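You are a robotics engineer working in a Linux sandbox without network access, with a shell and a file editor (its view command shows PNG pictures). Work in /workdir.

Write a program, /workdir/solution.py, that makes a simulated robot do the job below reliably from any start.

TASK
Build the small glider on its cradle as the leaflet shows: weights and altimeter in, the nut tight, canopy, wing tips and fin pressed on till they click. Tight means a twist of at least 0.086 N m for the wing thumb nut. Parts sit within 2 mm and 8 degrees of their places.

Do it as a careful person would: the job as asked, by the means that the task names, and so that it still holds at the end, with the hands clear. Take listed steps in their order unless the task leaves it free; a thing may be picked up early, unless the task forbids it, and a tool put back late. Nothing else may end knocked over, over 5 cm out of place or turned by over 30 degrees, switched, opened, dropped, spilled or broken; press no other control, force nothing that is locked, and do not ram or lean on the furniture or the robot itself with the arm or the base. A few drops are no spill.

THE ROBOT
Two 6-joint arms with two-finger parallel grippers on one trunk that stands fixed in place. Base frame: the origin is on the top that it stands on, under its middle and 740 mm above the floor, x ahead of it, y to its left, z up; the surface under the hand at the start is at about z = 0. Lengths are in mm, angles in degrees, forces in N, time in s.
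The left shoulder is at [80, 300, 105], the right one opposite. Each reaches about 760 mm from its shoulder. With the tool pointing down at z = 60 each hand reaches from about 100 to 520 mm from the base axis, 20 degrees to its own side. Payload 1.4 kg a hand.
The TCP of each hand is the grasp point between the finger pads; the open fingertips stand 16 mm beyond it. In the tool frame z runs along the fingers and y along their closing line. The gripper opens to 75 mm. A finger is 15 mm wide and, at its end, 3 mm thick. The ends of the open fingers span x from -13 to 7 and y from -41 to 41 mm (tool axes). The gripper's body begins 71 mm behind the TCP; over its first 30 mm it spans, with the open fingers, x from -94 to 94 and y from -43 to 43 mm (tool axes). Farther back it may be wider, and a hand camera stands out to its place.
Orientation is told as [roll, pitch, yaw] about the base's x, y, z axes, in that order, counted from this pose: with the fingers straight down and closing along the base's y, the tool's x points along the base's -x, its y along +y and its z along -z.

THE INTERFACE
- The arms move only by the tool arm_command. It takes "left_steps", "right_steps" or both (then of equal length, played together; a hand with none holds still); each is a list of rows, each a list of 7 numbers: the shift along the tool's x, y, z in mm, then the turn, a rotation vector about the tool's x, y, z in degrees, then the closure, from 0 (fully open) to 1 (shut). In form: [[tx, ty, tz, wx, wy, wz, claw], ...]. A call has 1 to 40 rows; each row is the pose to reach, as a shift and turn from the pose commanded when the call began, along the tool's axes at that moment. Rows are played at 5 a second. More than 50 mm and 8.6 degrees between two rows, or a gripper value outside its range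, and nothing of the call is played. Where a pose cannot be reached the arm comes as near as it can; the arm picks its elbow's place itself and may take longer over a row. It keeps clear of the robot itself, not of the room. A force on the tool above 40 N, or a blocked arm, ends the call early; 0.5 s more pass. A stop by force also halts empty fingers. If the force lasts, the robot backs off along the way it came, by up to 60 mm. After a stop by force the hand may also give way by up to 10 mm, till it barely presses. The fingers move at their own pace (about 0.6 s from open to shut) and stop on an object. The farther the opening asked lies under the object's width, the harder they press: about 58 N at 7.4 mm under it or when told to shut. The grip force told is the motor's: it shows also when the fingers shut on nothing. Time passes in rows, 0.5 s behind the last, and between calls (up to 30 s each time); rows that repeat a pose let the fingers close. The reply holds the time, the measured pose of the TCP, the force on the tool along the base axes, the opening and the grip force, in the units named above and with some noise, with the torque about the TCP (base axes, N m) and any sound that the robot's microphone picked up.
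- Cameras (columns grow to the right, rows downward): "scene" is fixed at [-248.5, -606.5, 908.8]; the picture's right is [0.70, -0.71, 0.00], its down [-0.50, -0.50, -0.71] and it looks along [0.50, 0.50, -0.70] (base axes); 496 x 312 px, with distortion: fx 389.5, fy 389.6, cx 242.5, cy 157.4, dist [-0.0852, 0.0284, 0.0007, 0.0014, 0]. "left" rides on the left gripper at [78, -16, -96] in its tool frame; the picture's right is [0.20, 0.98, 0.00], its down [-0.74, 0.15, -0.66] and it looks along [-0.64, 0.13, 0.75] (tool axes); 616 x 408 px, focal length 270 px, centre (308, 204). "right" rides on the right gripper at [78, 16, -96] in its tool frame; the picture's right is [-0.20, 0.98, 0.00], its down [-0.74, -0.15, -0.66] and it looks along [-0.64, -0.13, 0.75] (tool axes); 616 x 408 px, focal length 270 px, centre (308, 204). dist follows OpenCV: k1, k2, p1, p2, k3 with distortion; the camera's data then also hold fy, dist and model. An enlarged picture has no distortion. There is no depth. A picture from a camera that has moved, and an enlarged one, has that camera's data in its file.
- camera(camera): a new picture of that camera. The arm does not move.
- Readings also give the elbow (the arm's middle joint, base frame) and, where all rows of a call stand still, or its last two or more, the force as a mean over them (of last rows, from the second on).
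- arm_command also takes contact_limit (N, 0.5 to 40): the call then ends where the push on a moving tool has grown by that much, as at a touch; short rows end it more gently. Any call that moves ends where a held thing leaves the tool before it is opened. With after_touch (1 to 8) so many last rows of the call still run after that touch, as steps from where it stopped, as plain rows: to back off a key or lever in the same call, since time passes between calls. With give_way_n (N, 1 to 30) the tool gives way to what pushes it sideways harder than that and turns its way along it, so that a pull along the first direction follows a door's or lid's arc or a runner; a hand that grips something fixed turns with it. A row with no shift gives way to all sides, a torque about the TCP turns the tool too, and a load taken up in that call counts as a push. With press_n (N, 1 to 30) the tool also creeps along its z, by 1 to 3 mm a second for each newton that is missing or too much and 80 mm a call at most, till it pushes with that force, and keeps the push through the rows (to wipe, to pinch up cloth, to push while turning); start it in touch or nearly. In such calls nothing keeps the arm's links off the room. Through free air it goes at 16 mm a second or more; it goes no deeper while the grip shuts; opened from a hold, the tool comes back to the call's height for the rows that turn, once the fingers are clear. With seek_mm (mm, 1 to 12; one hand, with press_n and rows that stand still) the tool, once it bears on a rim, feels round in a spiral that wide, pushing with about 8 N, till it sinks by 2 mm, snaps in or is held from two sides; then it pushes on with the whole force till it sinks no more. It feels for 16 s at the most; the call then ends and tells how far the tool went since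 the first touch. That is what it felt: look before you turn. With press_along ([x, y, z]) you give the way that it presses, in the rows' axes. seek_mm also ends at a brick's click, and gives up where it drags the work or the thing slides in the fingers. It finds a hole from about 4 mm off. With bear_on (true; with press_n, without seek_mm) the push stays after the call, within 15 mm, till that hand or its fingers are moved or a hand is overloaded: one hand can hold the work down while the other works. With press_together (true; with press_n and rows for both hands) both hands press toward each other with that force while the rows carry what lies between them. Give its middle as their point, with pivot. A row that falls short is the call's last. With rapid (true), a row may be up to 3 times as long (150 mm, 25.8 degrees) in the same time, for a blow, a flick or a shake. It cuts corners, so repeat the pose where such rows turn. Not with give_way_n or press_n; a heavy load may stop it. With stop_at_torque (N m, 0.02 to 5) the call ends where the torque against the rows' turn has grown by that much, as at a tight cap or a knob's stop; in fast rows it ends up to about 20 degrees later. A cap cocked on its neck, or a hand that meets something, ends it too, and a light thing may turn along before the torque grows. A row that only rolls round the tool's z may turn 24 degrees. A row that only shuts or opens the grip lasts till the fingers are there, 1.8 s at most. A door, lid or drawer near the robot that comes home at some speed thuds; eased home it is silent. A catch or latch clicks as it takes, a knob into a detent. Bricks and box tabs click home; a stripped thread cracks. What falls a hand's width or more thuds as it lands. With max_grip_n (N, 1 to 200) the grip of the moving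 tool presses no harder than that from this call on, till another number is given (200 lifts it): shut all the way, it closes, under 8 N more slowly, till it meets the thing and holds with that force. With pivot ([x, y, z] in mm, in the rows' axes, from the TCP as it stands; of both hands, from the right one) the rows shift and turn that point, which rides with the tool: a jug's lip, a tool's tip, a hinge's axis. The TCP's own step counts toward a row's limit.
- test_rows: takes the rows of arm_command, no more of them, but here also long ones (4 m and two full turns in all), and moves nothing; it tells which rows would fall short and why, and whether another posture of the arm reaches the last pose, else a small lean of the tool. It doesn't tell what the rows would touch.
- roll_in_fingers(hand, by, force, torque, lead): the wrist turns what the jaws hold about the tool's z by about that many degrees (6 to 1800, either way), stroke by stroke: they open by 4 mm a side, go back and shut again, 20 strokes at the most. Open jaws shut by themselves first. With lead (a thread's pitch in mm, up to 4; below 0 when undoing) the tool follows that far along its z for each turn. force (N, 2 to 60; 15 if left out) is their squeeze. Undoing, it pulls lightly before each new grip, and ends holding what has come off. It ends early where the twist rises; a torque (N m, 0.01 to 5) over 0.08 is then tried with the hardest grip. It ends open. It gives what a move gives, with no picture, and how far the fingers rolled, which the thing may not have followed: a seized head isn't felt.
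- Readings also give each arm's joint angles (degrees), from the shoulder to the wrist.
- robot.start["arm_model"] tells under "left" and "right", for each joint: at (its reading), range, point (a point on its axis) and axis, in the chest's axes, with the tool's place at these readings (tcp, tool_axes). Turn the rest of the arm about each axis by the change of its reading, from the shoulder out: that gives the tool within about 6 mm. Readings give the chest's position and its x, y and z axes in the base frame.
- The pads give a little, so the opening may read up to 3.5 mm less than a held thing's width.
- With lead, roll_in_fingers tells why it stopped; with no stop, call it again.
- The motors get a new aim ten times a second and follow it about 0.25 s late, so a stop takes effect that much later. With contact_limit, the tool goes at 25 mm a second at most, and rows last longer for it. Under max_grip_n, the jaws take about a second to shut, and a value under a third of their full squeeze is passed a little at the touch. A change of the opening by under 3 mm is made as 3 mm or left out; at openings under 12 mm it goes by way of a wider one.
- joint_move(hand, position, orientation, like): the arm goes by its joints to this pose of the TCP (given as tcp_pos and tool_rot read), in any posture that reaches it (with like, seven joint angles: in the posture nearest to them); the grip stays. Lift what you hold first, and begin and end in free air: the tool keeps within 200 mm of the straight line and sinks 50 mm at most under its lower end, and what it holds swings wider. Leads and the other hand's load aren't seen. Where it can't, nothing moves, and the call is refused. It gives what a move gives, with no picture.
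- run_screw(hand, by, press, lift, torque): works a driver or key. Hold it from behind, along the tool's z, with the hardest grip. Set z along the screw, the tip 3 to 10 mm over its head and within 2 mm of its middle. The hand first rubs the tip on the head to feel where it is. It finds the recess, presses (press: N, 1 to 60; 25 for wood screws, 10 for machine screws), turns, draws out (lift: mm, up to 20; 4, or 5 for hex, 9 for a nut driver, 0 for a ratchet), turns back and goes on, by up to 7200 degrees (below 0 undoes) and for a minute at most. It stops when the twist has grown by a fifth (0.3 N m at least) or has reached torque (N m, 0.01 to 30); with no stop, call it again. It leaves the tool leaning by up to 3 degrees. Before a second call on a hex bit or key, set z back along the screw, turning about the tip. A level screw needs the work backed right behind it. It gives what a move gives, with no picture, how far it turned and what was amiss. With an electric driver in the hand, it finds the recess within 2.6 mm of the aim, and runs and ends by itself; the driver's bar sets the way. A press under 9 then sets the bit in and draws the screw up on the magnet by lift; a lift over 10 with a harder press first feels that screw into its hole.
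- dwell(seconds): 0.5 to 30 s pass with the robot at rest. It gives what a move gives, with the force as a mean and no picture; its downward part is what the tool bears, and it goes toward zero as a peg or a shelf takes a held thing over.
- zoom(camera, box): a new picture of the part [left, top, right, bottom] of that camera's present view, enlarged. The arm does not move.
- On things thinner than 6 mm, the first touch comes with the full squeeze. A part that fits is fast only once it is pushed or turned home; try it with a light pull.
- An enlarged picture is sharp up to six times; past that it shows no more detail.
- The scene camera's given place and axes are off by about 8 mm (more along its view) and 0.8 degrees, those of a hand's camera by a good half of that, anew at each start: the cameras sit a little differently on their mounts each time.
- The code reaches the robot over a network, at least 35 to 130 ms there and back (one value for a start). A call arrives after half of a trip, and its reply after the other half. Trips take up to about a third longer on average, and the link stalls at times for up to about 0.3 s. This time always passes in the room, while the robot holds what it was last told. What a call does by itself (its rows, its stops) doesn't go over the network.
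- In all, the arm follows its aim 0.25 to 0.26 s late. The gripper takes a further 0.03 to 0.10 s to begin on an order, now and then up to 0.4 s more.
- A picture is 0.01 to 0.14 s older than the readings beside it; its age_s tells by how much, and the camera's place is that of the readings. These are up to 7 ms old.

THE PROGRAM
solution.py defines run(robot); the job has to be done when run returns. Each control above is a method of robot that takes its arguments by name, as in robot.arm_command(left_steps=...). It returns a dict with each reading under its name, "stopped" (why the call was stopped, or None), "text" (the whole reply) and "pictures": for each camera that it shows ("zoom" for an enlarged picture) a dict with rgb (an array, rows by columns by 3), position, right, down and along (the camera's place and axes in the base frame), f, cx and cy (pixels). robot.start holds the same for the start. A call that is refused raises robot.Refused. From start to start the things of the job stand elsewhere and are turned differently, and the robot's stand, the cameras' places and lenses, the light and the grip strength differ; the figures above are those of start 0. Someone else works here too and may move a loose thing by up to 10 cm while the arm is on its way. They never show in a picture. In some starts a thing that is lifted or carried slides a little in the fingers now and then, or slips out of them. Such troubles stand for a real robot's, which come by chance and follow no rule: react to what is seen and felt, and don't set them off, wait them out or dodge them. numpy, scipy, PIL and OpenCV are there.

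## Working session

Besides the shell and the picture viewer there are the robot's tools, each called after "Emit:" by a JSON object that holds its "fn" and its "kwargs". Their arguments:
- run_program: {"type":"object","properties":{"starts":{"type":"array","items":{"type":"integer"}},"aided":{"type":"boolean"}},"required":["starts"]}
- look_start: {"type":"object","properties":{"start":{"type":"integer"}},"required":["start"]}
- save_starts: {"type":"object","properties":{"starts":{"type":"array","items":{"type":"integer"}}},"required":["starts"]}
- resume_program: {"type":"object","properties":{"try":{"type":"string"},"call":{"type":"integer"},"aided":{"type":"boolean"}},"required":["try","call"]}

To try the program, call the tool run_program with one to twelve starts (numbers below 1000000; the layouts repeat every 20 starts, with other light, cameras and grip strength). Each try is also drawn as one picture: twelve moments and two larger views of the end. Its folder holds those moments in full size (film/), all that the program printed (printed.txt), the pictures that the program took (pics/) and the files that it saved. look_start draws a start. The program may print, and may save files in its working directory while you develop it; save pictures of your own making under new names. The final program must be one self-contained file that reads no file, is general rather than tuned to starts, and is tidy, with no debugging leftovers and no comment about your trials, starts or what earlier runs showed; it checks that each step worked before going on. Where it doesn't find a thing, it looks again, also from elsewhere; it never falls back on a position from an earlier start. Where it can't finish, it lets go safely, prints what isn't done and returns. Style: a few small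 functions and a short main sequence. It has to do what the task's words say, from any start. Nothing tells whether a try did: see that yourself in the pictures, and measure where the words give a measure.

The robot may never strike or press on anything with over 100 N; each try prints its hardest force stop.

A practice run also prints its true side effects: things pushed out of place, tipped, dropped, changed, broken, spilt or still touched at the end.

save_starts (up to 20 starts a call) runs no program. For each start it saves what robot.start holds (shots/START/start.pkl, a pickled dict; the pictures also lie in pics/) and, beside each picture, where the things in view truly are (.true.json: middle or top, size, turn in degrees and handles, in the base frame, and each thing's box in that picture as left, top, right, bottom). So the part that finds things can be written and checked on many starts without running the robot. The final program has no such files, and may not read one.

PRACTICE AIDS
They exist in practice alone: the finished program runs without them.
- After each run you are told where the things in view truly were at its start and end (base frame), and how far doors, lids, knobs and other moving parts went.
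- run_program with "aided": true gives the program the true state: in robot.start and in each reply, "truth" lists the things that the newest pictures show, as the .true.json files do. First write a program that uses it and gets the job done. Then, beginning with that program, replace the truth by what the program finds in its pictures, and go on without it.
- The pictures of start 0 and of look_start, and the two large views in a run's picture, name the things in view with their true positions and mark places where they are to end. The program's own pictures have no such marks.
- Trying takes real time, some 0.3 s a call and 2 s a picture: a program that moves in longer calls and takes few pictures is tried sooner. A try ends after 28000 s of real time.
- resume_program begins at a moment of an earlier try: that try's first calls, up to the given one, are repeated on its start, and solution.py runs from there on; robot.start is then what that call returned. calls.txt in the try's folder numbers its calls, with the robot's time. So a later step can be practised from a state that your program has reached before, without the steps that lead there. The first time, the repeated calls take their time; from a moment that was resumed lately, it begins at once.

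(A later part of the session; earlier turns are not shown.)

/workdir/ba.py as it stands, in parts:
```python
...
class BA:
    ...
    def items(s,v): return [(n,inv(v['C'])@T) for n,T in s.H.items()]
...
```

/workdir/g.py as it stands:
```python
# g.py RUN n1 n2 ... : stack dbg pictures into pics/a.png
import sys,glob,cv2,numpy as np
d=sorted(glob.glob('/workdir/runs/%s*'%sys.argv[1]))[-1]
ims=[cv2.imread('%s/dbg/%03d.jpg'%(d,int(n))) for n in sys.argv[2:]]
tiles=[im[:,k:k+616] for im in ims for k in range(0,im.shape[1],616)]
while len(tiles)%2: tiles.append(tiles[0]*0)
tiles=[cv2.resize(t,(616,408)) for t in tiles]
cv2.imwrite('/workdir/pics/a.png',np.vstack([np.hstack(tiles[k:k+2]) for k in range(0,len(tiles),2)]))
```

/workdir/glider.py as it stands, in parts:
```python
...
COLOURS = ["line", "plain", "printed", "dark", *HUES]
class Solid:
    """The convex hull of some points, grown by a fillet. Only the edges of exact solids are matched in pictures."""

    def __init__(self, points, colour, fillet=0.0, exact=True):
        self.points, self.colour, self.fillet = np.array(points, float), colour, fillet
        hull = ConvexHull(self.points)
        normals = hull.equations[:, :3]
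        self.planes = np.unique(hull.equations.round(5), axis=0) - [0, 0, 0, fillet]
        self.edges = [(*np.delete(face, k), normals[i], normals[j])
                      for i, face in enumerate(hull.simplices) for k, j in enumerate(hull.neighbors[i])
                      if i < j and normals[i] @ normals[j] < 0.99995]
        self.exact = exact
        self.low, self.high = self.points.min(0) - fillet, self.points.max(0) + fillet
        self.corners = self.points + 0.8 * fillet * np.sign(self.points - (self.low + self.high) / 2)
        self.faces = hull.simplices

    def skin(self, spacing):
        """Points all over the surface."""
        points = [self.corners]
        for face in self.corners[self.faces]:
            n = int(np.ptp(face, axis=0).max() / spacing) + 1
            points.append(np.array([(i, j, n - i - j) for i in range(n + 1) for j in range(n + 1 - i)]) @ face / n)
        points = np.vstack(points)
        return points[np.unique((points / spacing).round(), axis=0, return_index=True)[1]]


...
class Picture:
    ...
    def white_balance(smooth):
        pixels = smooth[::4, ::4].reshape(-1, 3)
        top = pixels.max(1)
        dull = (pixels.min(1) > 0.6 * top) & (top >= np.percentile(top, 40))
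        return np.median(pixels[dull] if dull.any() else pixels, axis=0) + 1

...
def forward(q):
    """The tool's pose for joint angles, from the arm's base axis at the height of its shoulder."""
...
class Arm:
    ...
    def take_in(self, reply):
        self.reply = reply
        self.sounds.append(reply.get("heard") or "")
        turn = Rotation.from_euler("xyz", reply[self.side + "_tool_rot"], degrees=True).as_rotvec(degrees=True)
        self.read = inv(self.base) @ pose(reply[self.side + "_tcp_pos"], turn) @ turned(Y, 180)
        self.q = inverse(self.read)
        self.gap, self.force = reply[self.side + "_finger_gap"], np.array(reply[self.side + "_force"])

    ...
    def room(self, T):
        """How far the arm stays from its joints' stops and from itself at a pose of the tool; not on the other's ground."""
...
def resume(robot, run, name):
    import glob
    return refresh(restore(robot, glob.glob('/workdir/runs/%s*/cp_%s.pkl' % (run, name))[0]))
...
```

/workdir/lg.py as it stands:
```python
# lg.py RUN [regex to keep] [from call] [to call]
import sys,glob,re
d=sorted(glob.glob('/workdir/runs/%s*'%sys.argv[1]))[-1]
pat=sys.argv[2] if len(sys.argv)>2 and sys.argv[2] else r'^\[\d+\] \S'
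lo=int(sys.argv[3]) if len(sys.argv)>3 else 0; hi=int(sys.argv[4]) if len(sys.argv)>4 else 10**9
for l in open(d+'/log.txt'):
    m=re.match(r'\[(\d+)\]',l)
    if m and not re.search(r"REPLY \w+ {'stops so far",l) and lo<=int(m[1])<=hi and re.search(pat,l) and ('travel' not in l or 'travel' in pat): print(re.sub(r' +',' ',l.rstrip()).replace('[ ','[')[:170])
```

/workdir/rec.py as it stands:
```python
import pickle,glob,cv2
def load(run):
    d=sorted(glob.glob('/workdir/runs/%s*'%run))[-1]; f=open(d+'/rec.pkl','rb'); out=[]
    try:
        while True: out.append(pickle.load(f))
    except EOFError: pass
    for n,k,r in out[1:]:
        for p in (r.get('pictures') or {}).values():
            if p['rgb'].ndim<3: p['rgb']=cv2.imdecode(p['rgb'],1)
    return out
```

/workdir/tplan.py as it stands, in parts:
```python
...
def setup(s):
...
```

Emit:
{"fn": "run_program", "kwargs": {"starts": [22,26,45,53]}}

```text
start 22: the program ran to its end; ended at 436 s after 275 calls; force stops 0; side effects: none; picture: runs/041_start22/film.png
truly, at the start (base frame, mm): altimeter middle [412.0, 45.0, 22.0], turned 135.0 degrees; yellow wing middle [493.0, -365.0, 29.0], turned -90.0 degrees; black wing washer middle [278.0, -210.0, 22.0], turned -90.0 degrees; tailplane middle [473.0, 120.0, 25.0], turned -90.0 degrees; teal canopy middle [379.0, 121.0, 20.0], turned -50.0 degrees; wing thumb nut middle [561.0, -372.0, 16.0], turned -152.0 degrees; green wing tip middle [348.0, 272.0, 38.0], turned -90.0 degrees; red wing tip middle [348.0, -487.0, 38.0], turned -90.0 degrees; white fuselage middle [413.0, -100.0, 65.0], turned -90.0 degrees; small glider leaflet middle [639.0, 215.0, 142.0], turned -90.0 degrees; glider rigging board middle [473.0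, -70.0, 37.0], turned -90.0 degrees; red terry cloth middle [327.0, -697.0, 20.0], its own corners [[317.0, -671.0, 3.0], [431.0, -672.0, 3.0], [440.0, -700.0, 3.0], [245.0, -630.0, 3.0]], 26% lying open; orange t-shirt middle [572.0, -690.0, 35.0], its own corners (two of the hem, then the upper outer ends) [[491.0, -685.0, 2.0], [567.0, -667.0, 1.0], [588.0, -788.0, 1.0], [511.0, -617.0, 3.0]], the middle of its top edge [664.0, -743.0, 2.0], 17% lying open
truly, at the end (base frame, mm): brass nose weight middle [134.0, -76.0, 13.0], turned 80.0 degrees; brass nose weight middle [189.0, 35.0, 6.0], turned 90.0 degrees; altimeter middle [412.0, 45.0, 22.0], turned 135.0 degrees; yellow wing middle [493.0, -365.0, 29.0], turned -90.0 degrees; black wing washer middle [278.0, -210.0, 22.0], turned -90.0 degrees; tailplane middle [473.0, 120.0, 25.0], turned -90.0 degrees; teal canopy middle [379.0, 121.0, 20.0], turned -50.0 degrees; wing thumb nut middle [561.0, -372.0, 16.0], turned -152.0 degrees; green wing tip middle [348.0, 272.0, 38.0], turned -90.0 degrees; red wing tip middle [348.0, -487.0, 38.0], turned -90.0 degrees; orange fin middle [281.0, -370.0, 53.0], turned -90.0 degrees; white fuselage middle [413.0, -100.0, 65.0], turned -90.0 degrees; red terry cloth middle [327.0, -697.0, 20.0], its own corners [[317.0, -671.0, 3.0], [431.0, -672.0, 3.0], [440.0, -700.0, 3.0], [245.0, -630.0, 3.0]], 26% lying open; glider rigging board middle [473.0, -70.0, 37.0], turned -90.0 degrees; small glider leaflet middle [639.0, 215.0, 142.0], turned -90.0 degrees
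the rear weight is not to be found
Not done: front weight, rear weight, altimeter, canopy, wing, washer, nut, green wing tip, red wing tip, tailplane, fin
real 353 s, cpu 20 s

start 26: the program ran to its end; ended at 161 s after 116 calls; force stops 0; side effects: none; picture: runs/041_start26/film.png
truly, at the start (base frame, mm): brass nose weight middle [143.0, 218.0, 6.0], turned -90.0 degrees; altimeter middle [317.0, 83.0, 22.0], turned 116.0 degrees; yellow wing middle [443.0, -315.0, 29.0], turned -90.0 degrees; black wing washer middle [228.0, -160.0, 22.0], turned -90.0 degrees; tailplane middle [423.0, 170.0, 25.0], turned -90.0 degrees; teal canopy middle [278.0, 188.0, 20.0], turned 78.0 degrees; wing thumb nut middle [380.0, -332.0, 16.0], turned 148.0 degrees; green wing tip middle [298.0, 322.0, 38.0], turned -90.0 degrees; red wing tip middle [298.0, -437.0, 38.0], turned -90.0 degrees; orange fin middle [231.0, -320.0, 53.0], turned -90.0 degrees; small glider leaflet middle [589.0, 265.0, 142.0], turned -90.0 degrees; white fuselage middle [363.0, -50.0, 65.0], turned -90.0 degrees; glider rigging board middle [423.0, -20.0, 37.0], turned -90.0 degrees; orange t-shirt middle [522.0, -640.0, 35.0], its own corners (two of the hem, then the upper outer ends) [[441.0, -635.0, 2.0], [517.0, -617.0, 1.0], [538.0, -738.0, 1.0], [461.0, -567.0, 3.0]], the middle of its top edge [614.0, -693.0, 2.0], 17% lying open; red terry cloth middle [277.0, -647.0, 20.0], its own corners [[267.0, -621.0, 3.0], [381.0, -622.0, 3.0], [390.0, -650.0, 3.0], [195.0, -580.0, 3.0]], 26% lying open
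truly, at the end (base frame, mm): brass nose weight middle [143.0, 218.0, 6.0], turned -90.0 degrees; altimeter middle [317.0, 83.0, 22.0], turned 116.0 degrees; yellow wing middle [443.0, -315.0, 29.0], turned -90.0 degrees; black wing washer middle [228.0, -160.0, 22.0], turned -90.0 degrees; tailplane middle [423.0, 170.0, 25.0], turned -90.0 degrees; teal canopy middle [278.0, 188.0, 20.0], turned 78.0 degrees; wing thumb nut middle [380.0, -332.0, 16.0], turned 148.0 degrees; green wing tip middle [298.0, 322.0, 38.0], turned -90.0 degrees; red wing tip middle [298.0, -437.0, 38.0], turned -90.0 degrees; orange fin middle [230.0, -320.0, 53.0], turned -90.0 degrees; white fuselage middle [363.0, -50.0, 65.0], turned -90.0 degrees; red terry cloth middle [277.0, -647.0, 20.0], its own corners [[267.0, -621.0, 3.0], [381.0, -622.0, 3.0], [390.0, -650.0, 3.0], [195.0, -580.0, 3.0]], 26% lying open; small glider leaflet middle [589.0, 265.0, 142.0], turned -90.0 degrees; glider rigging board middle [423.0, -20.0, 37.0], turned -90.0 degrees; orange t-shirt middle [522.0, -640.0, 35.0], its own corners (two of the hem, then the upper outer ends) [[441.0, -635.0, 2.0], [517.0, -617.0, 1.0], [538.0, -738.0, 1.0], [461.0, -567.0, 3.0]], the middle of its top edge [614.0, -693.0, 2.0], 17% lying open
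rear weight: the arm fell short
rear weight: the arm fell short
rear weight: the arm fell short
rear weight: the arm fell short
rear weight: the arm fell short
rear weight: the arm fell short
giving up on the rear weight
Not done: rear weight, altimeter, canopy, wing, washer, nut, green wing tip, red wing tip, tailplane, fin
real 149 s, cpu 14 s

start 45: the program ran to its end; ended at 3020 s after 1957 calls; force stops 0; side effects: none; picture: runs/041_start45/film.png
truly, at the start (base frame, mm): altimeter middle [396.0, 64.0, 22.0], turned 160.0 degrees; yellow wing middle [493.0, -265.0, 29.0], turned -90.0 degrees; black wing washer middle [278.0, -110.0, 22.0], turned -90.0 degrees; tailplane middle [473.0, 220.0, 25.0], turned -90.0 degrees; teal canopy middle [273.0, 189.0, 20.0], turned 98.0 degrees; wing thumb nut middle [543.0, 43.0, 16.0], turned 171.0 degrees; green wing tip middle [348.0, 372.0, 38.0], turned -90.0 degrees; red wing tip middle [348.0, -387.0, 38.0], turned -90.0 degrees; orange fin middle [281.0, -270.0, 53.0], turned -90.0 degrees; small glider leaflet middle [639.0, 315.0, 142.0], turned -90.0 degrees; glider rigging board middle [473.0, 30.0, 37.0], turned -90.0 degrees; white fuselage middle [413.0, 0.0, 65.0], turned -90.0 degrees; red terry cloth middle [327.0, -597.0, 20.0], its own corners [[317.0, -571.0, 3.0], [431.0, -572.0, 3.0], [440.0, -600.0, 3.0], [245.0, -530.0, 3.0]], 26% lying open; orange t-shirt middle [572.0, -590.0, 35.0], its own corners (two of the hem, then the upper outer ends) [[491.0, -585.0, 2.0], [567.0, -567.0, 1.0], [588.0, -688.0, 1.0], [511.0, -517.0, 3.0]], the middle of its top edge [664.0, -643.0, 2.0], 17% lying open
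truly, at the end (base frame, mm): yellow wing middle [374.0, 0.0, 80.0], turned -91.0 degrees; black wing washer middle [379.0, 0.0, 84.0], turned -17.0 degrees; tailplane middle [302.0, 81.0, 53.0], turned 173.0 degrees; teal canopy middle [301.0, 0.0, 63.0], turned -90.0 degrees; wing thumb nut middle [380.0, 0.0, 93.0], turned 113.0 degrees; green wing tip middle [376.0, 210.0, 97.0], turned -91.0 degrees; red wing tip middle [372.0, -210.0, 97.0], turned -90.0 degrees; orange fin middle [281.0, -270.0, 53.0], turned -90.0 degrees; red terry cloth middle [327.0, -597.0, 20.0], its own corners [[317.0, -571.0, 3.0], [431.0, -572.0, 3.0], [440.0, -600.0, 3.0], [245.0, -530.0, 3.0]], 26% lying open; small glider leaflet middle [639.0, 315.0, 142.0], turned -90.0 degrees; white fuselage middle [414.0, 0.0, 65.0], turned -90.0 degrees; orange t-shirt middle [572.0, -590.0, 35.0], its own corners (two of the hem, then the upper outer ends) [[491.0, -585.0, 2.0], [567.0, -567.0, 1.0], [588.0, -688.0, 1.0], [511.0, -517.0, 3.0]], the middle of its top edge [664.0, -643.0, 2.0], 17% lying open; glider rigging board middle [473.0, 30.0, 37.0], turned -90.0 degrees; grey sock middle [261.0, -770.0, 29.0], its own corners (two of the hem, then the upper outer ends) [[235.0, -806.0, 5.0], [290.0, -754.0, 9.0], [248.0, -735.0, 10.0], [293.0, -729.0, 10.0]], the middle of its top edge [259.0, -809.0, 35.0], 21% lying open
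tailplane: it did not stay where it was put down
tailplane: the tailplane is not to be found
tailplane: there is no way to grasp it
tailplane: it is not where it was
tailplane: the tailplane is not to be found
tailplane: it is not where it was
giving up on the tailplane
Not done: tailplane, fin
real 2735 s, cpu 173 s

start 53: the program ran to its end; ended at 1297 s after 846 calls; force stops 0; side effects: none; picture: runs/041_start53/film.png
truly, at the start (base frame, mm): brass nose weight middle [146.0, 132.0, 13.0], turned -149.0 degrees; brass nose weight middle [147.0, 177.0, 13.0], turned -118.0 degrees; altimeter middle [265.0, 18.0, 22.0], turned 61.0 degrees; yellow wing middle [443.0, -365.0, 29.0], turned -90.0 degrees; black wing washer middle [228.0, -210.0, 22.0], turned -90.0 degrees; tailplane middle [423.0, 120.0, 25.0], turned -90.0 degrees; teal canopy middle [220.0, 176.0, 20.0], turned -15.0 degrees; wing thumb nut middle [320.0, -182.0, 16.0], turned 7.0 degrees; green wing tip middle [298.0, 272.0, 38.0], turned -90.0 degrees; red wing tip middle [298.0, -487.0, 38.0], turned -90.0 degrees; orange fin middle [231.0, -370.0, 53.0], turned -90.0 degrees; small glider leaflet middle [589.0, 215.0, 142.0], turned -90.0 degrees; white fuselage middle [363.0, -100.0, 65.0], turned -90.0 degrees; glider rigging board middle [423.0, -70.0, 37.0], turned -90.0 degrees; orange t-shirt middle [522.0, -690.0, 35.0], its own corners (two of the hem, then the upper outer ends) [[441.0, -685.0, 2.0], [517.0, -667.0, 1.0], [538.0, -788.0, 1.0], [461.0, -617.0, 3.0]], the middle of its top edge [614.0, -743.0, 2.0], 17% lying open; red terry cloth middle [277.0, -697.0, 20.0], its own corners [[267.0, -671.0, 3.0], [381.0, -672.0, 3.0], [390.0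, -700.0, 3.0], [195.0, -630.0, 3.0]], 26% lying open
truly, at the end (base frame, mm): yellow wing middle [324.0, -101.0, 80.0], turned -90.0 degrees; black wing washer middle [330.0, -101.0, 84.0], turned 115.0 degrees; tailplane middle [519.0, -100.0, 63.0], turned -90.0 degrees; teal canopy middle [251.0, -100.0, 63.0], turned -90.0 degrees; wing thumb nut middle [330.0, -100.0, 93.0], turned 78.0 degrees; green wing tip middle [322.0, 109.0, 97.0], turned -90.0 degrees; red wing tip middle [325.0, -310.0, 97.0], turned -90.0 degrees; orange fin middle [521.0, -100.0, 98.0], turned -90.0 degrees; white fuselage middle [364.0, -100.0, 65.0], turned -90.0 degrees; small glider leaflet middle [589.0, 215.0, 142.0], turned -90.0 degrees; glider rigging board middle [423.0, -70.0, 37.0], turned -90.0 degrees; red terry cloth middle [277.0, -697.0, 20.0], its own corners [[267.0, -671.0, 3.0], [381.0, -672.0, 3.0], [390.0, -700.0, 3.0], [195.0, -630.0, 3.0]], 26% lying open
The glider is built.
real 1548 s, cpu 56 s
```

```bash
cd /workdir; python lg.py 041_start22 'find|look|SETB' 12 110 | cut -c1-170 | head -60
```

```text
[15] look #3 l trust 0.88 [2.1 0.3 -4.1 0.6 -0.1 0.2]
[16] find front weight [[0.97, 0.97, 1.0], [0.84, 0.84, 1.0], [0.83, 0.83, 1.0]] [-278.3 23.7 0. 0. -0. 2.1] #4
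[17] find canopy [[0.89, 0.89, 1.0], [0.75, 0.75, 1.0], [-0.05, -0.05, 0.76], [-0.04, -0.04, 0.59]] [-33.8 221.1 8.8 0. -0. 39.9] #5
[20] look #6 l trust 0.88 [0.5 0.6 -0.7 -0. -0.1 -0.1]
[21] find front weight [[1.46, 0.99, 1.0], [0.68, 0.67, 1.0], [0.55, 0.53, 1.0]] [-278.3 23.7 0. 0. 0. 1.6] #7
[24] look #8 l trust 0.89 [-1.1 1.2 0.2 0.1 0.2 -0.2]
[25] find canopy [[1.12, 0.79, 1.0], [1.31, 0.91, 1.0], [0.28, 0.27, 0.83], [0.17, 0.17, 0.68]] [-33.5 220.6 8.7 0. 0. 40. ] #9
[28] look #10 l trust 0.91 [1.2 -0. 0. -0.1 0.3 0. ]
[29] find rear weight [[0.94, 0.94, 1.0], [0.94, 0.94, 1.0], [0.1, 0.1, 1.0]] [-237.3 135.3 5.9 0.1 90. -0.1] #11
[32] look #12 l trust 0.90 [-0.2 0.5 0.3 -0. -0.1 0. ]
[33] find rear weight [[0.0, 0.0, 0.0], [0.0, 0.0, 0.0], [0.0, 0.0, 0.0]] [-211.2 -54.1 5.9 -121. 12.7 121. ] #13
[37] look #14 r trust 0.90 [2.5 -1.8 -0.5 -0.5 -0. -0.3]
[38] find rear weight [[-0.26, -0.26, 0.9], [-0.17, -0.17, 1.0], [-0.15, -0.15, 1.0]] [-204.5 346.7 14.9 -68.5 69.8 68.5] #15
[42] look #16 l trust 0.89 [0.2 -0.3 0.1 -0. -0.2 0.3]
[46] look #17 r trust 0.90 [0.1 -0.3 -0.2 -0.1 -0. 0.1]
[47] find rear weight [[0.33, 0.33, 0.0], [0.33, 0.33, 0.0], [0.32, 0.32, 0.0]] [-265. 387.5 5.9 -64.8 72. 64.8] #18
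[51] look #19 l trust 0.89 [-0. 0.1 0. 0. 0.1 -0.1]
[52] find rear weight [[0.0, 0.0, 0.0], [0.0, 0.0, 0.0], [0.0, 0.0, 0.0]] [-323.8 -357.6 5.9 -9.4 89.6 9.4] #20
[53] find rear weight [[-0.01, -0.01, 0.0], [-0.01, -0.01, 0.0], [-0.06, -0.06, 0.0]] [-292.3 -222.1 5.9 -9.4 89.6 9.4] #21
[54] find rear weight [[0.22, 0.22, 0.0], [0.14, 0.14, 0.0], [0.11, 0.11, 0.0]] [-267.5 -189. 0. 0. 0. 0. ] #22
[58] look #23 r trust 0.93 [0.3 -1. 1.4 0.2 -0.3 0.1]
[59] find rear weight [[0.14, 0.14, 0.0], [0.12, 0.12, 0.0], [0.09, 0.09, 0.0]] [4.2 121.6 9. 0. 0. 0. ] #24
[60] find rear weight [[0.97, 0.97, 1.0], [0.96, 0.96, 1.0], [0.1, 0.1, 1.0]] [-237.2 135.5 5.9 0.1 90. -0.1] #25
[61] find nut [[0.97, 0.97, 0.67]] [148.7 -272.4 9. -0. -0. 0.3] #26
[64] look #27 r trust 0.92 [-0.2 -0.2 -0.6 -0.3 -0. 0. ]
[65] find rear weight [[0.0, 0.0, 0.0], [-0.1, -0.1, 0.0], [-0.1, -0.1, 0.0]] [58. 412.2 9. 0. 0. 0. ] #28
[66] find rear weight [[0.17, 0.17, 0.0], [0.09, 0.09, 0.0], [0.07, 0.07, 0.0]] [61.3 327.7 9. 0. 0. 0. ] #29
[67] find rear weight [[0.24, 0.24, 0.0], [0.23, 0.23, 0.0], [0.07, 0.07, 0.0]] [99.1 356.7 14.9 -82.3 59.8 82.3] #30
[70] look #31 r trust 0.88 [-1.4 0.5 -0.5 -0. 0. 0.2]
[71] find rear weight [[0.27, 0.27, 0.0], [0.26, 0.26, 0.0], [0.23, 0.23, 0.0]] [-273.4 382. 0. 0. 0. 0. ] #32
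[72] find rear weight [[0.26, 0.26, 0.0], [0.06, 0.06, 0.0], [0.0, 0.0, 0.0]] [47.1 340.4 9. 0. 0. 0. ] #33
[73] find rear weight [[0.11, 0.11, 0.0], [0.1, 0.1, 0.0], [0.1, 0.1, 0.0]] [-277.1 476.5 5.9 -28.2 86.8 28.2] #34
[77] look #35 l trust 0.89 [0. 0.1 -0.1 0. -0. -0. ]
[81] look #36 r trust 0.90 [1.3 -0.5 0.1 0.1 -0.1 -0.4]
[82] find rear weight [[-0.2, -0.2, 0.91], [-0.15, -0.15, 1.0], [-0.15, -0.15, 1.0]] [-204.9 353.9 14.9 -68.6 69.7 68.6] #37
[83] find rear weight [[0.36, 0.36, 0.0], [0.33, 0.33, 0.0], [0.31, 0.31, 0.0]] [-262.2 381.4 5.9 -64.8 72. 64.8] #38
[87] look #39 l trust 0.89 [-0.3 -0.1 0.1 0. 0. -0. ]
[91] look #40 r trust 0.93 [-0.4 -0.3 -0.4 0.3 -0. 0.4]
[92] find nut [[1.45, 0.98, 1.0]] [148.4 -271.7 9. -0. -0. -1.4] #41
[95] look #42 r trust 0.93 [0.3 -0.6 -0.3 -0.2 -0.1 -0. ]
[96] find altimeter [[0.8, 0.8, 1.0], [0.55, 0.55, 1.0], [0.34, 0.34, 1.0], [0.19, 0.19, 1.0]] [-1. 144.9 8.8 -0. -0. 45. ] #43
[99] look #44 r trust 0.91 [-0.8 -0.3 0.5 -0. -0.1 -0. ]
[100] find altimeter [[1.22, 0.94, 1.0], [1.15, 0.96, 1.0], [0.31, 0.18, 1.0], [0.2, 0.2, 1.0]] [-0.4 144.9 8.7 -0.2 -0.1 41.8] #45
[103] look #46 r trust 0.94 [0.9 1.4 -0.7 0.2 -0. 0.3]
[106] look #47 r trust 0.92 [0.5 -1.1 0.3 -0.1 0. -0.4]
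[109] look #48 r trust 0.91 [-0.7 0.5 -0.4 -0. 0.1 0. ]
```

```bash
cd /workdir; python lg.py 041_start26 'find|look|SETB|plan|REPLY|travel' 12 120 | cut -c1-200 | tail -32; grep -m2 REPLY runs/041_start26/log.txt | cut -c1-600
```

```text
[48] find nut [[0.97, 0.97, 1.0]] [16.5 -281.8 9. -0. -0. -1.2] #19
[48] travel right 1 0.0
[51] look #20 r trust 0.95 [3. 4.2 -0.8 -0. 0.3 0.4]
[52] find nut [[1.44, 0.97, 1.0]] [17. -281.8 9. -0. -0. -3.5] #21
[52] plan front weight 0.3 0.0 0.0 0.3 0.3 0
[52] travel right 4 0.0
[56] look #22 r trust 0.92 [-0.4 -0.2 0.1 0.2 -0.1 0.1]
[60] look #23 r trust 0.94 [0.2 0. -0.7 -0.1 -0. 0. ]
[69] look #24 r trust 0.92 [0.2 0.2 0.3 0.1 -0. -0. ]
[70] travel right 2 0.0
[74] look #25 r trust 0.95 [-0.7 0.4 -0.2 -0.1 0.1 0.1] front:0.95/48 grip [0. 0.1 0. -0.1 -0. 0. ]
[78] look #26 r trust 0.95 [0. -0.4 0.2 0.1 -0. 0. ] front:0.97/47 grip [0. -0. -0. -0. 0. -0.]
[83] look #27 r trust 0.93 [0.5 -0.1 0.1 0. 0.1 -0.2] grip [0. 0. 0. 0. 0. 0.]
[89] look #28 r trust 0.95 [0.2 0.5 -0.2 0. -0.1 0. ]
[89] plan rear weight 24.7 14.3 6.6 3.8 0.3 0
[89] travel right 1 0.0
[90] travel left 1 0.0
[94] look #29 l trust 0.91 [1.8 -0.9 -3.5 0. -0.2 0.1]
[98] look #30 l trust 0.90 [0.6 0.1 -0.1 0. -0.1 0. ]
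[100] REPLY arm_command {} []
[100] SETBACK rear weight the arm fell short
[103] REPLY arm_command {} []
[103] SETBACK rear weight the arm fell short
[106] REPLY arm_command {} []
[106] SETBACK rear weight the arm fell short
[109] REPLY arm_command {} []
[109] SETBACK rear weight the arm fell short
[112] REPLY arm_command {} []
[112] SETBACK rear weight the arm fell short
[115] REPLY arm_command {} []
[115] SETBACK rear weight the arm fell short
[115] travel left 3 -0.3
[100] REPLY arm_command {} []
[103] REPLY arm_command {} []
```

```bash
cd /workdir; python g.py 041_start22 10 11 12 13; cat > t.py <<'E'
from glider import *
import rec
d=rec.load('041_start26')
for i in range(94,112):
    n,k,r=d[i]
    if n=='arm_command': print(i,n,[ (s,len(v),np.round(v[-1],1)) for s,v in k.items() if 'steps' in s], np.round(r['left_joint angles'],0), r['left_tcp_pos'],[l for l in r['text'].split('\n') if 'reach' in l])
E
python t.py; python lg.py 041_start26 '.' 94 100
```

```text
95 arm_command [('left_steps', 9, array([  4.9, -15.1,   8. ,   3.9,  -0.4,  -1.6,   0.8]))] [ 82.   4.   0. 135.  78. 122.  86.] [124.3, 211.8, 34.7] []
99 arm_command [('left_steps', 9, array([ 5.7, -9.6,  8.6,  0.1,  0. ,  0.2,  0.8]))] [ 82.   6.   0. 136.  75. 122.  86.] [124.5, 209.3, 22.4] []
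100 arm_command [('left_steps', 6, array([ 5.7,  2.1,  8.9, -4.6,  0.3,  2.9,  0.8]))] [ 82.   6.   0. 136.  75. 122.  86.] [124.5, 209.4, 22.4] ["left hand out of reach, approached as far as the arm can: row 2 (row 2: the arm would meet the robot's body; short by 3.0 mm and 2.0 degrees)"]
101 arm_command [('left_steps', 3, array([ 0.8, -0. ,  1.1,  0. ,  0. ,  0.1,  0.8]))] [ 82.   6.   0. 136.  75. 122.  86.] [124.5, 209.4, 22.4] []
102 arm_command [('left_steps', 5, array([ 0. , -0. ,  0. ,  0. ,  0. ,  0. ,  0.7]))] [ 82.   6.   0. 136.  75. 122.  86.] [124.3, 210.6, 23.7] []
103 arm_command [('left_steps', 9, array([-13.5,  24. , -23.7,  -0.3,  -0.1,   0.3,   0.7]))] [ 82.   6.   0. 136.  75. 122.  86.] [124.5, 210.8, 23.8] ["left hand out of reach, approached as far as the arm can: row 1 (row 1: the arm would meet the robot's body; short by 3.0 mm and 1.0 degrees)"]
104 arm_command [('left_steps', 3, array([ 0.8, -0. ,  1.1,  0. ,  0. ,  0.1,  0.7]))] [ 82.   6.   0. 136.  75. 122.  86.] [124.5, 210.8, 23.8] []
105 arm_command [('left_steps', 5, array([-0. ,  0. , -0. ,  0. , -0. , -0. ,  0.6]))] [ 82.   6.   0. 136.  76. 122.  86.] [124.8, 213.6, 26.2] []
106 arm_command [('left_steps', 9, array([-13.7,  26.1, -23.2,  -0.6,  -0. ,   0.6,   0.6]))] [ 82.   6.   0. 136.  76. 122.  86.] [124.9, 213.7, 26.2] ["left hand out of reach, approached as far as the arm can: row 1 (row 1: the arm would meet the robot's body; short by 5.0 mm and 1.0 degrees)"]
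107 arm_command [('left_steps', 3, array([ 0.8, -0.1,  1.1,  0. ,  0. ,  0.1,  0.6]))] [ 82.   6.   0. 136.  76. 122.  86.] [124.9, 213.7, 26.2] []
108 arm_command [('left_steps', 5, array([ 0. ,  0. ,  0. ,  0. , -0. , -0. ,  0.5]))] [ 82.   6.   0. 136.  77. 123.  86.] [124.6, 216.0, 28.8] []
109 arm_command [('left_steps', 11, array([-18.6,   5.3, -29.8,  15.3,  -1.2,  -9.8,   0.5]))] [ 82.   6.   0. 136.  77. 123.  86.] [124.6, 216.0, 28.8] ["left hand out of reach, approached as far as the arm can: row 1 (row 1: the arm would meet the robot's body; short by 5.0 mm and 1.0 degrees)"]
110 arm_command [('left_steps', 3, array([ 0.8, -0.1,  1.1,  0. ,  0. ,  0.1,  0.5]))] [ 82.   6.   0. 136.  77. 123.  86.] [124.6, 216.0, 28.8] []
111 arm_command [('left_steps', 5, array([ 0. , -0. ,  0. , -0. ,  0. ,  0. ,  0.4]))] [ 82.   6.   0. 136.  78. 123.  86.] [124.6, 218.3, 31.3] []
[94] look #29 l trust 0.91 [1.8 -0.9 -3.5 0. -0.2 0.1]
[94] hover 0 [2.79 -14.92 -0.48 -15.27 -2.36 -1.13] above 14.9 lead [0. 0. 0. 0. 0. 0.]
[95] hover 1 [0.25 -0.1 -0.06 -0.5 -0.17 -0.1 ] above 0.0 lead [-0.02 0. 0.09 -0.09 -0.04 -0.02]
[98] look #30 l trust 0.90 [0.6 0.1 -0.1 0. -0.1 0. ]
[98] hover 0 [1.35 -15.98 -0.53 -11.42 -1.41 -0.39] above 13.8 lead [-0.02 0. 0.09 -0.09 -0.04 -0.02]
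[99] hover 1 [-0.46 -0.23 -0.08 -1.18 0.17 0.02] above 1.6 lead [0.01 0. 0.3 -0.32 0.04 0.1 ]
[99] dip above 7.6 [-1.3 7.6 -7.6 4.1 0.8 0.1] [0.5 -0.5 0.9] [0.05 0.01 0.6 -0.65 0.17 0.27]
[100] REPLY arm_command {} []
[100] SETBACK rear weight the arm fell short
```

View /workdir/pics/a.png

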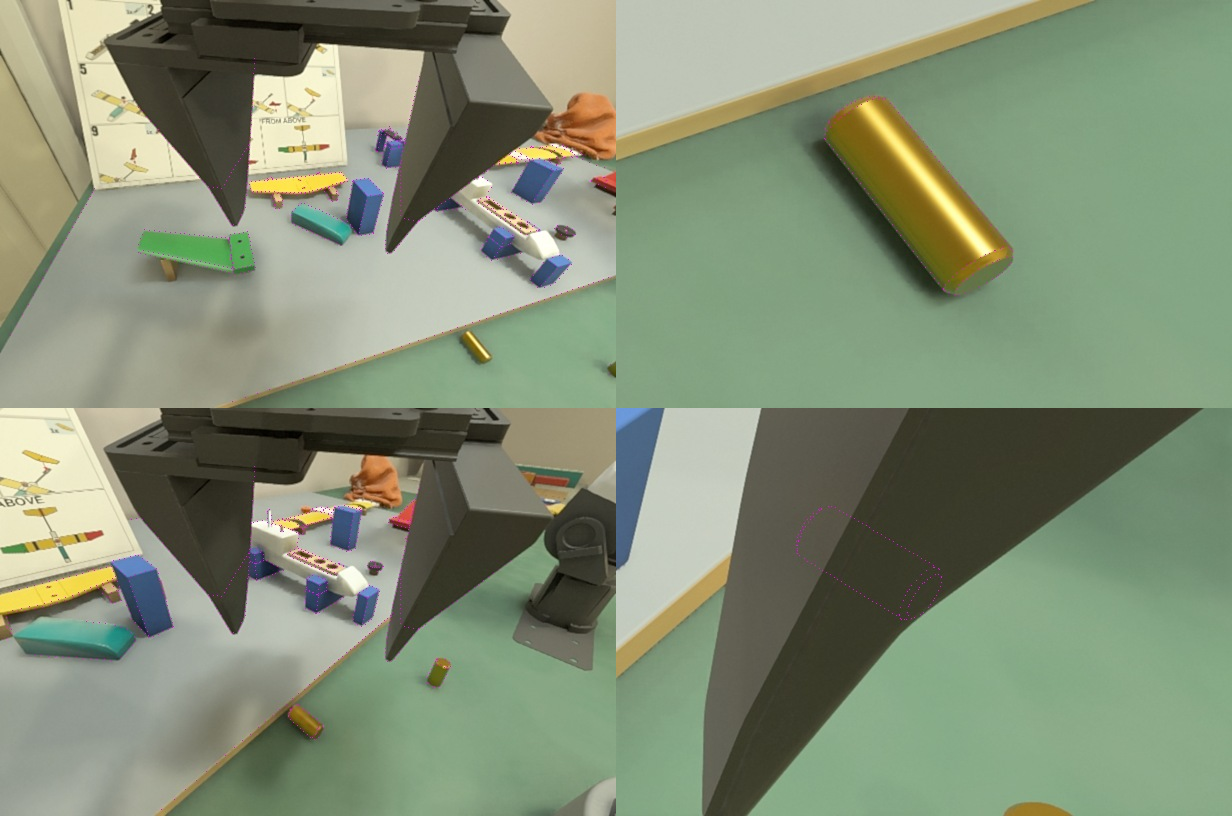

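```bash
cd /workdir; cat > t.py <<'E'
from glider import *
import rec
d=rec.load('041_start22')
class R: start={}; count=0
b=resume(R,'041_start22','ready')
ims=[]
for i in (28,32,36,64):
    while d[i][0]!='camera': i-=1
    side=d[i][1]['camera']; arm=b.arms[side=='right']
    p=Picture(d[i][2]['pictures'][side],arm.grey)
    print(arm.grey, Picture.white_balance(p.rgb.astype(np.float32)))
    ims.append(np.hstack([p.rgb,np.repeat((255*p.masks[COLOURS.index('brass')])[...,None],3,2).astype(np.uint8)])[::-1,::-1])
    hsv=cv2.cvtColor(cv2.GaussianBlur(p.rgb.astype(np.float32),(0,0),.7)/p.grey,cv2.COLOR_RGB2HSV)[::-1,::-1]
    if len(ims)==2: print(hsv[305:325:3,300:315:4].round(2), hsv[370,330],hsv[330,420],hsv[100,470])
cv2.imwrite('pics/a.png',np.vstack(ims[:3])[...,::-1])
E
python t.py
```

```text
[167.6  166.87 142.79] [159. 161. 135.]
[167.6  166.87 142.79] [128. 143. 120.]
[[[ 41.71   0.8    0.77]
  [ 39.07   0.82   0.72]
  [ 49.89   0.49   0.53]
  [123.63   0.21   0.56]]

 [[ 42.03   0.91   0.64]
  [ 39.2    0.81   0.78]
  [ 41.01   0.79   0.62]
  [ 55.77   0.45   0.49]]

 [[ 40.47   0.96   0.6 ]
  [ 41.27   0.86   0.68]
  [ 40.55   0.76   0.79]
  [ 39.54   0.78   0.61]]

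 [[ 44.71   0.93   0.51]
  [ 41.7    0.92   0.61]
  [ 41.26   0.84   0.71]
  [ 40.02   0.75   0.77]]

 [[ 49.9    0.89   0.35]
  [ 42.27   0.9    0.52]
  [ 40.09   0.95   0.56]
  [ 40.9    0.83   0.71]]

 [[ 58.63   0.78   0.22]
  [ 44.34   0.85   0.42]
  [ 42.31   0.91   0.53]
  [ 43.06   0.96   0.57]]

 [[ 79.74   0.58   0.17]
  [ 53.84   0.78   0.25]
  [ 46.19   0.89   0.42]
  [ 44.68   0.88   0.52]]] [128.41   0.24   0.64] [147.59   0.26   0.86] [264.05   0.02   0.48]
[167.6  166.87 142.79] [128. 143. 120.]
[167.89 167.23 146.25] [145. 148. 133.]
```

View /workdir/pics/a.png

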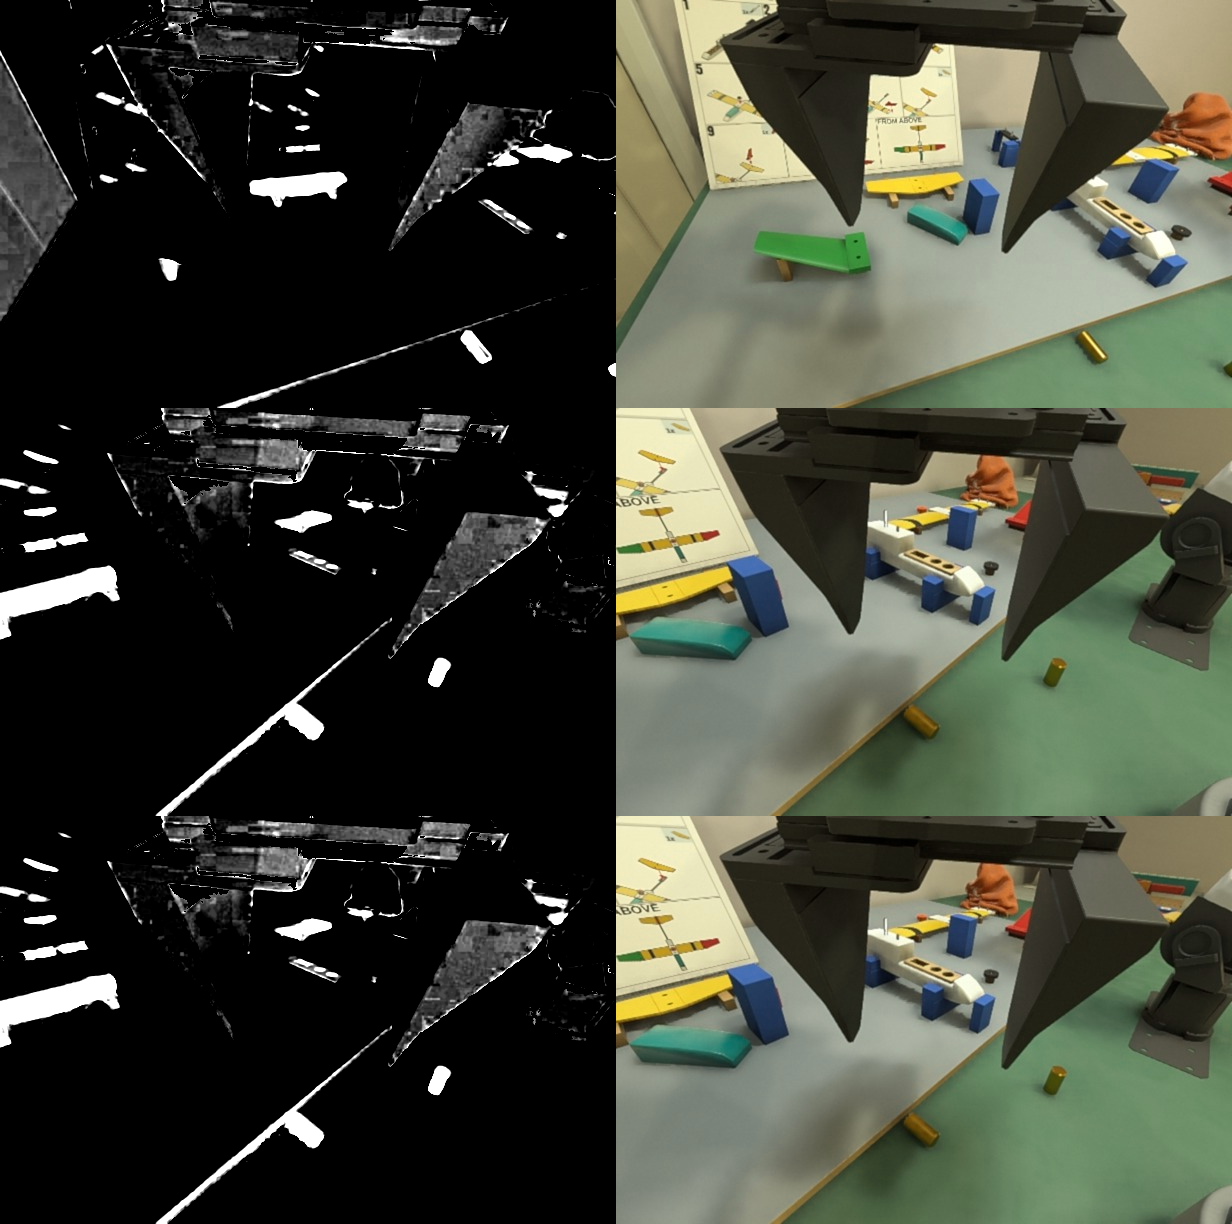

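```bash
cd /workdir; ls runs/041_start26/film; cat > t.py <<'E'
from tplan import *
b,F=setup(6); w=b.parts[0]; print(w.middle)
a=b.arms[0]
q=np.array([-82,6,136,75,122,86.]); 
import rec
d=rec.load('041_start26'); a.take_in(d[99][2]); print(a.q, a.room(a.tool), (a.base@forward(a.q)).round(2), (a.base@forward(a.q)@a.mount)[:3,3], d[99][2]['left_elbow'])
E
python t.py; python -c "
import cv2,glob,numpy as np
f=sorted(glob.glob('/workdir/runs/041_start26/film/*'))
print(f); cv2.imwrite('/workdir/pics/a.png',cv2.imread(f[-3]))"
```

```text
00_0s.png
01_16s.png
02_28s.png
03_49s.png
04_61s.png
05_73s.png
06_84s.png
07_96s.png
08_108s.png
09_133s.png
10_149s.png
11_161s.png
[-220.   268.     5.9]
[-82.26   6.3  136.2   75.    57.65 -86.44] 5.474116442872557 [[ -0.89  -0.05   0.46 124.5 ]
 [  0.26   0.77   0.58 209.3 ]
 [ -0.39   0.63  -0.67  22.4 ]
 [  0.     0.     0.     1.  ]] [ 11.74 160.44  46.98] [66.0, 251.9, 366.8]
['/workdir/runs/041_start26/film/00_0s.png', '/workdir/runs/041_start26/film/01_16s.png', '/workdir/runs/041_start26/film/02_28s.png', '/workdir/runs/041_start26/film/03_49s.png', '/workdir/runs/041_start26/film/04_61s.png', '/workdir/runs/041_start26/film/05_73s.png', '/workdir/runs/041_start26/film/06_84s.png', '/workdir/runs/041_start26/film/07_96s.png', '/workdir/runs/041_start26/film/08_108s.png', '/workdir/runs/041_start26/film/09_133s.png', '/workdir/runs/041_start26/film/10_149s.png', '/workdir/runs/041_start26/film/11_161s.png']
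```

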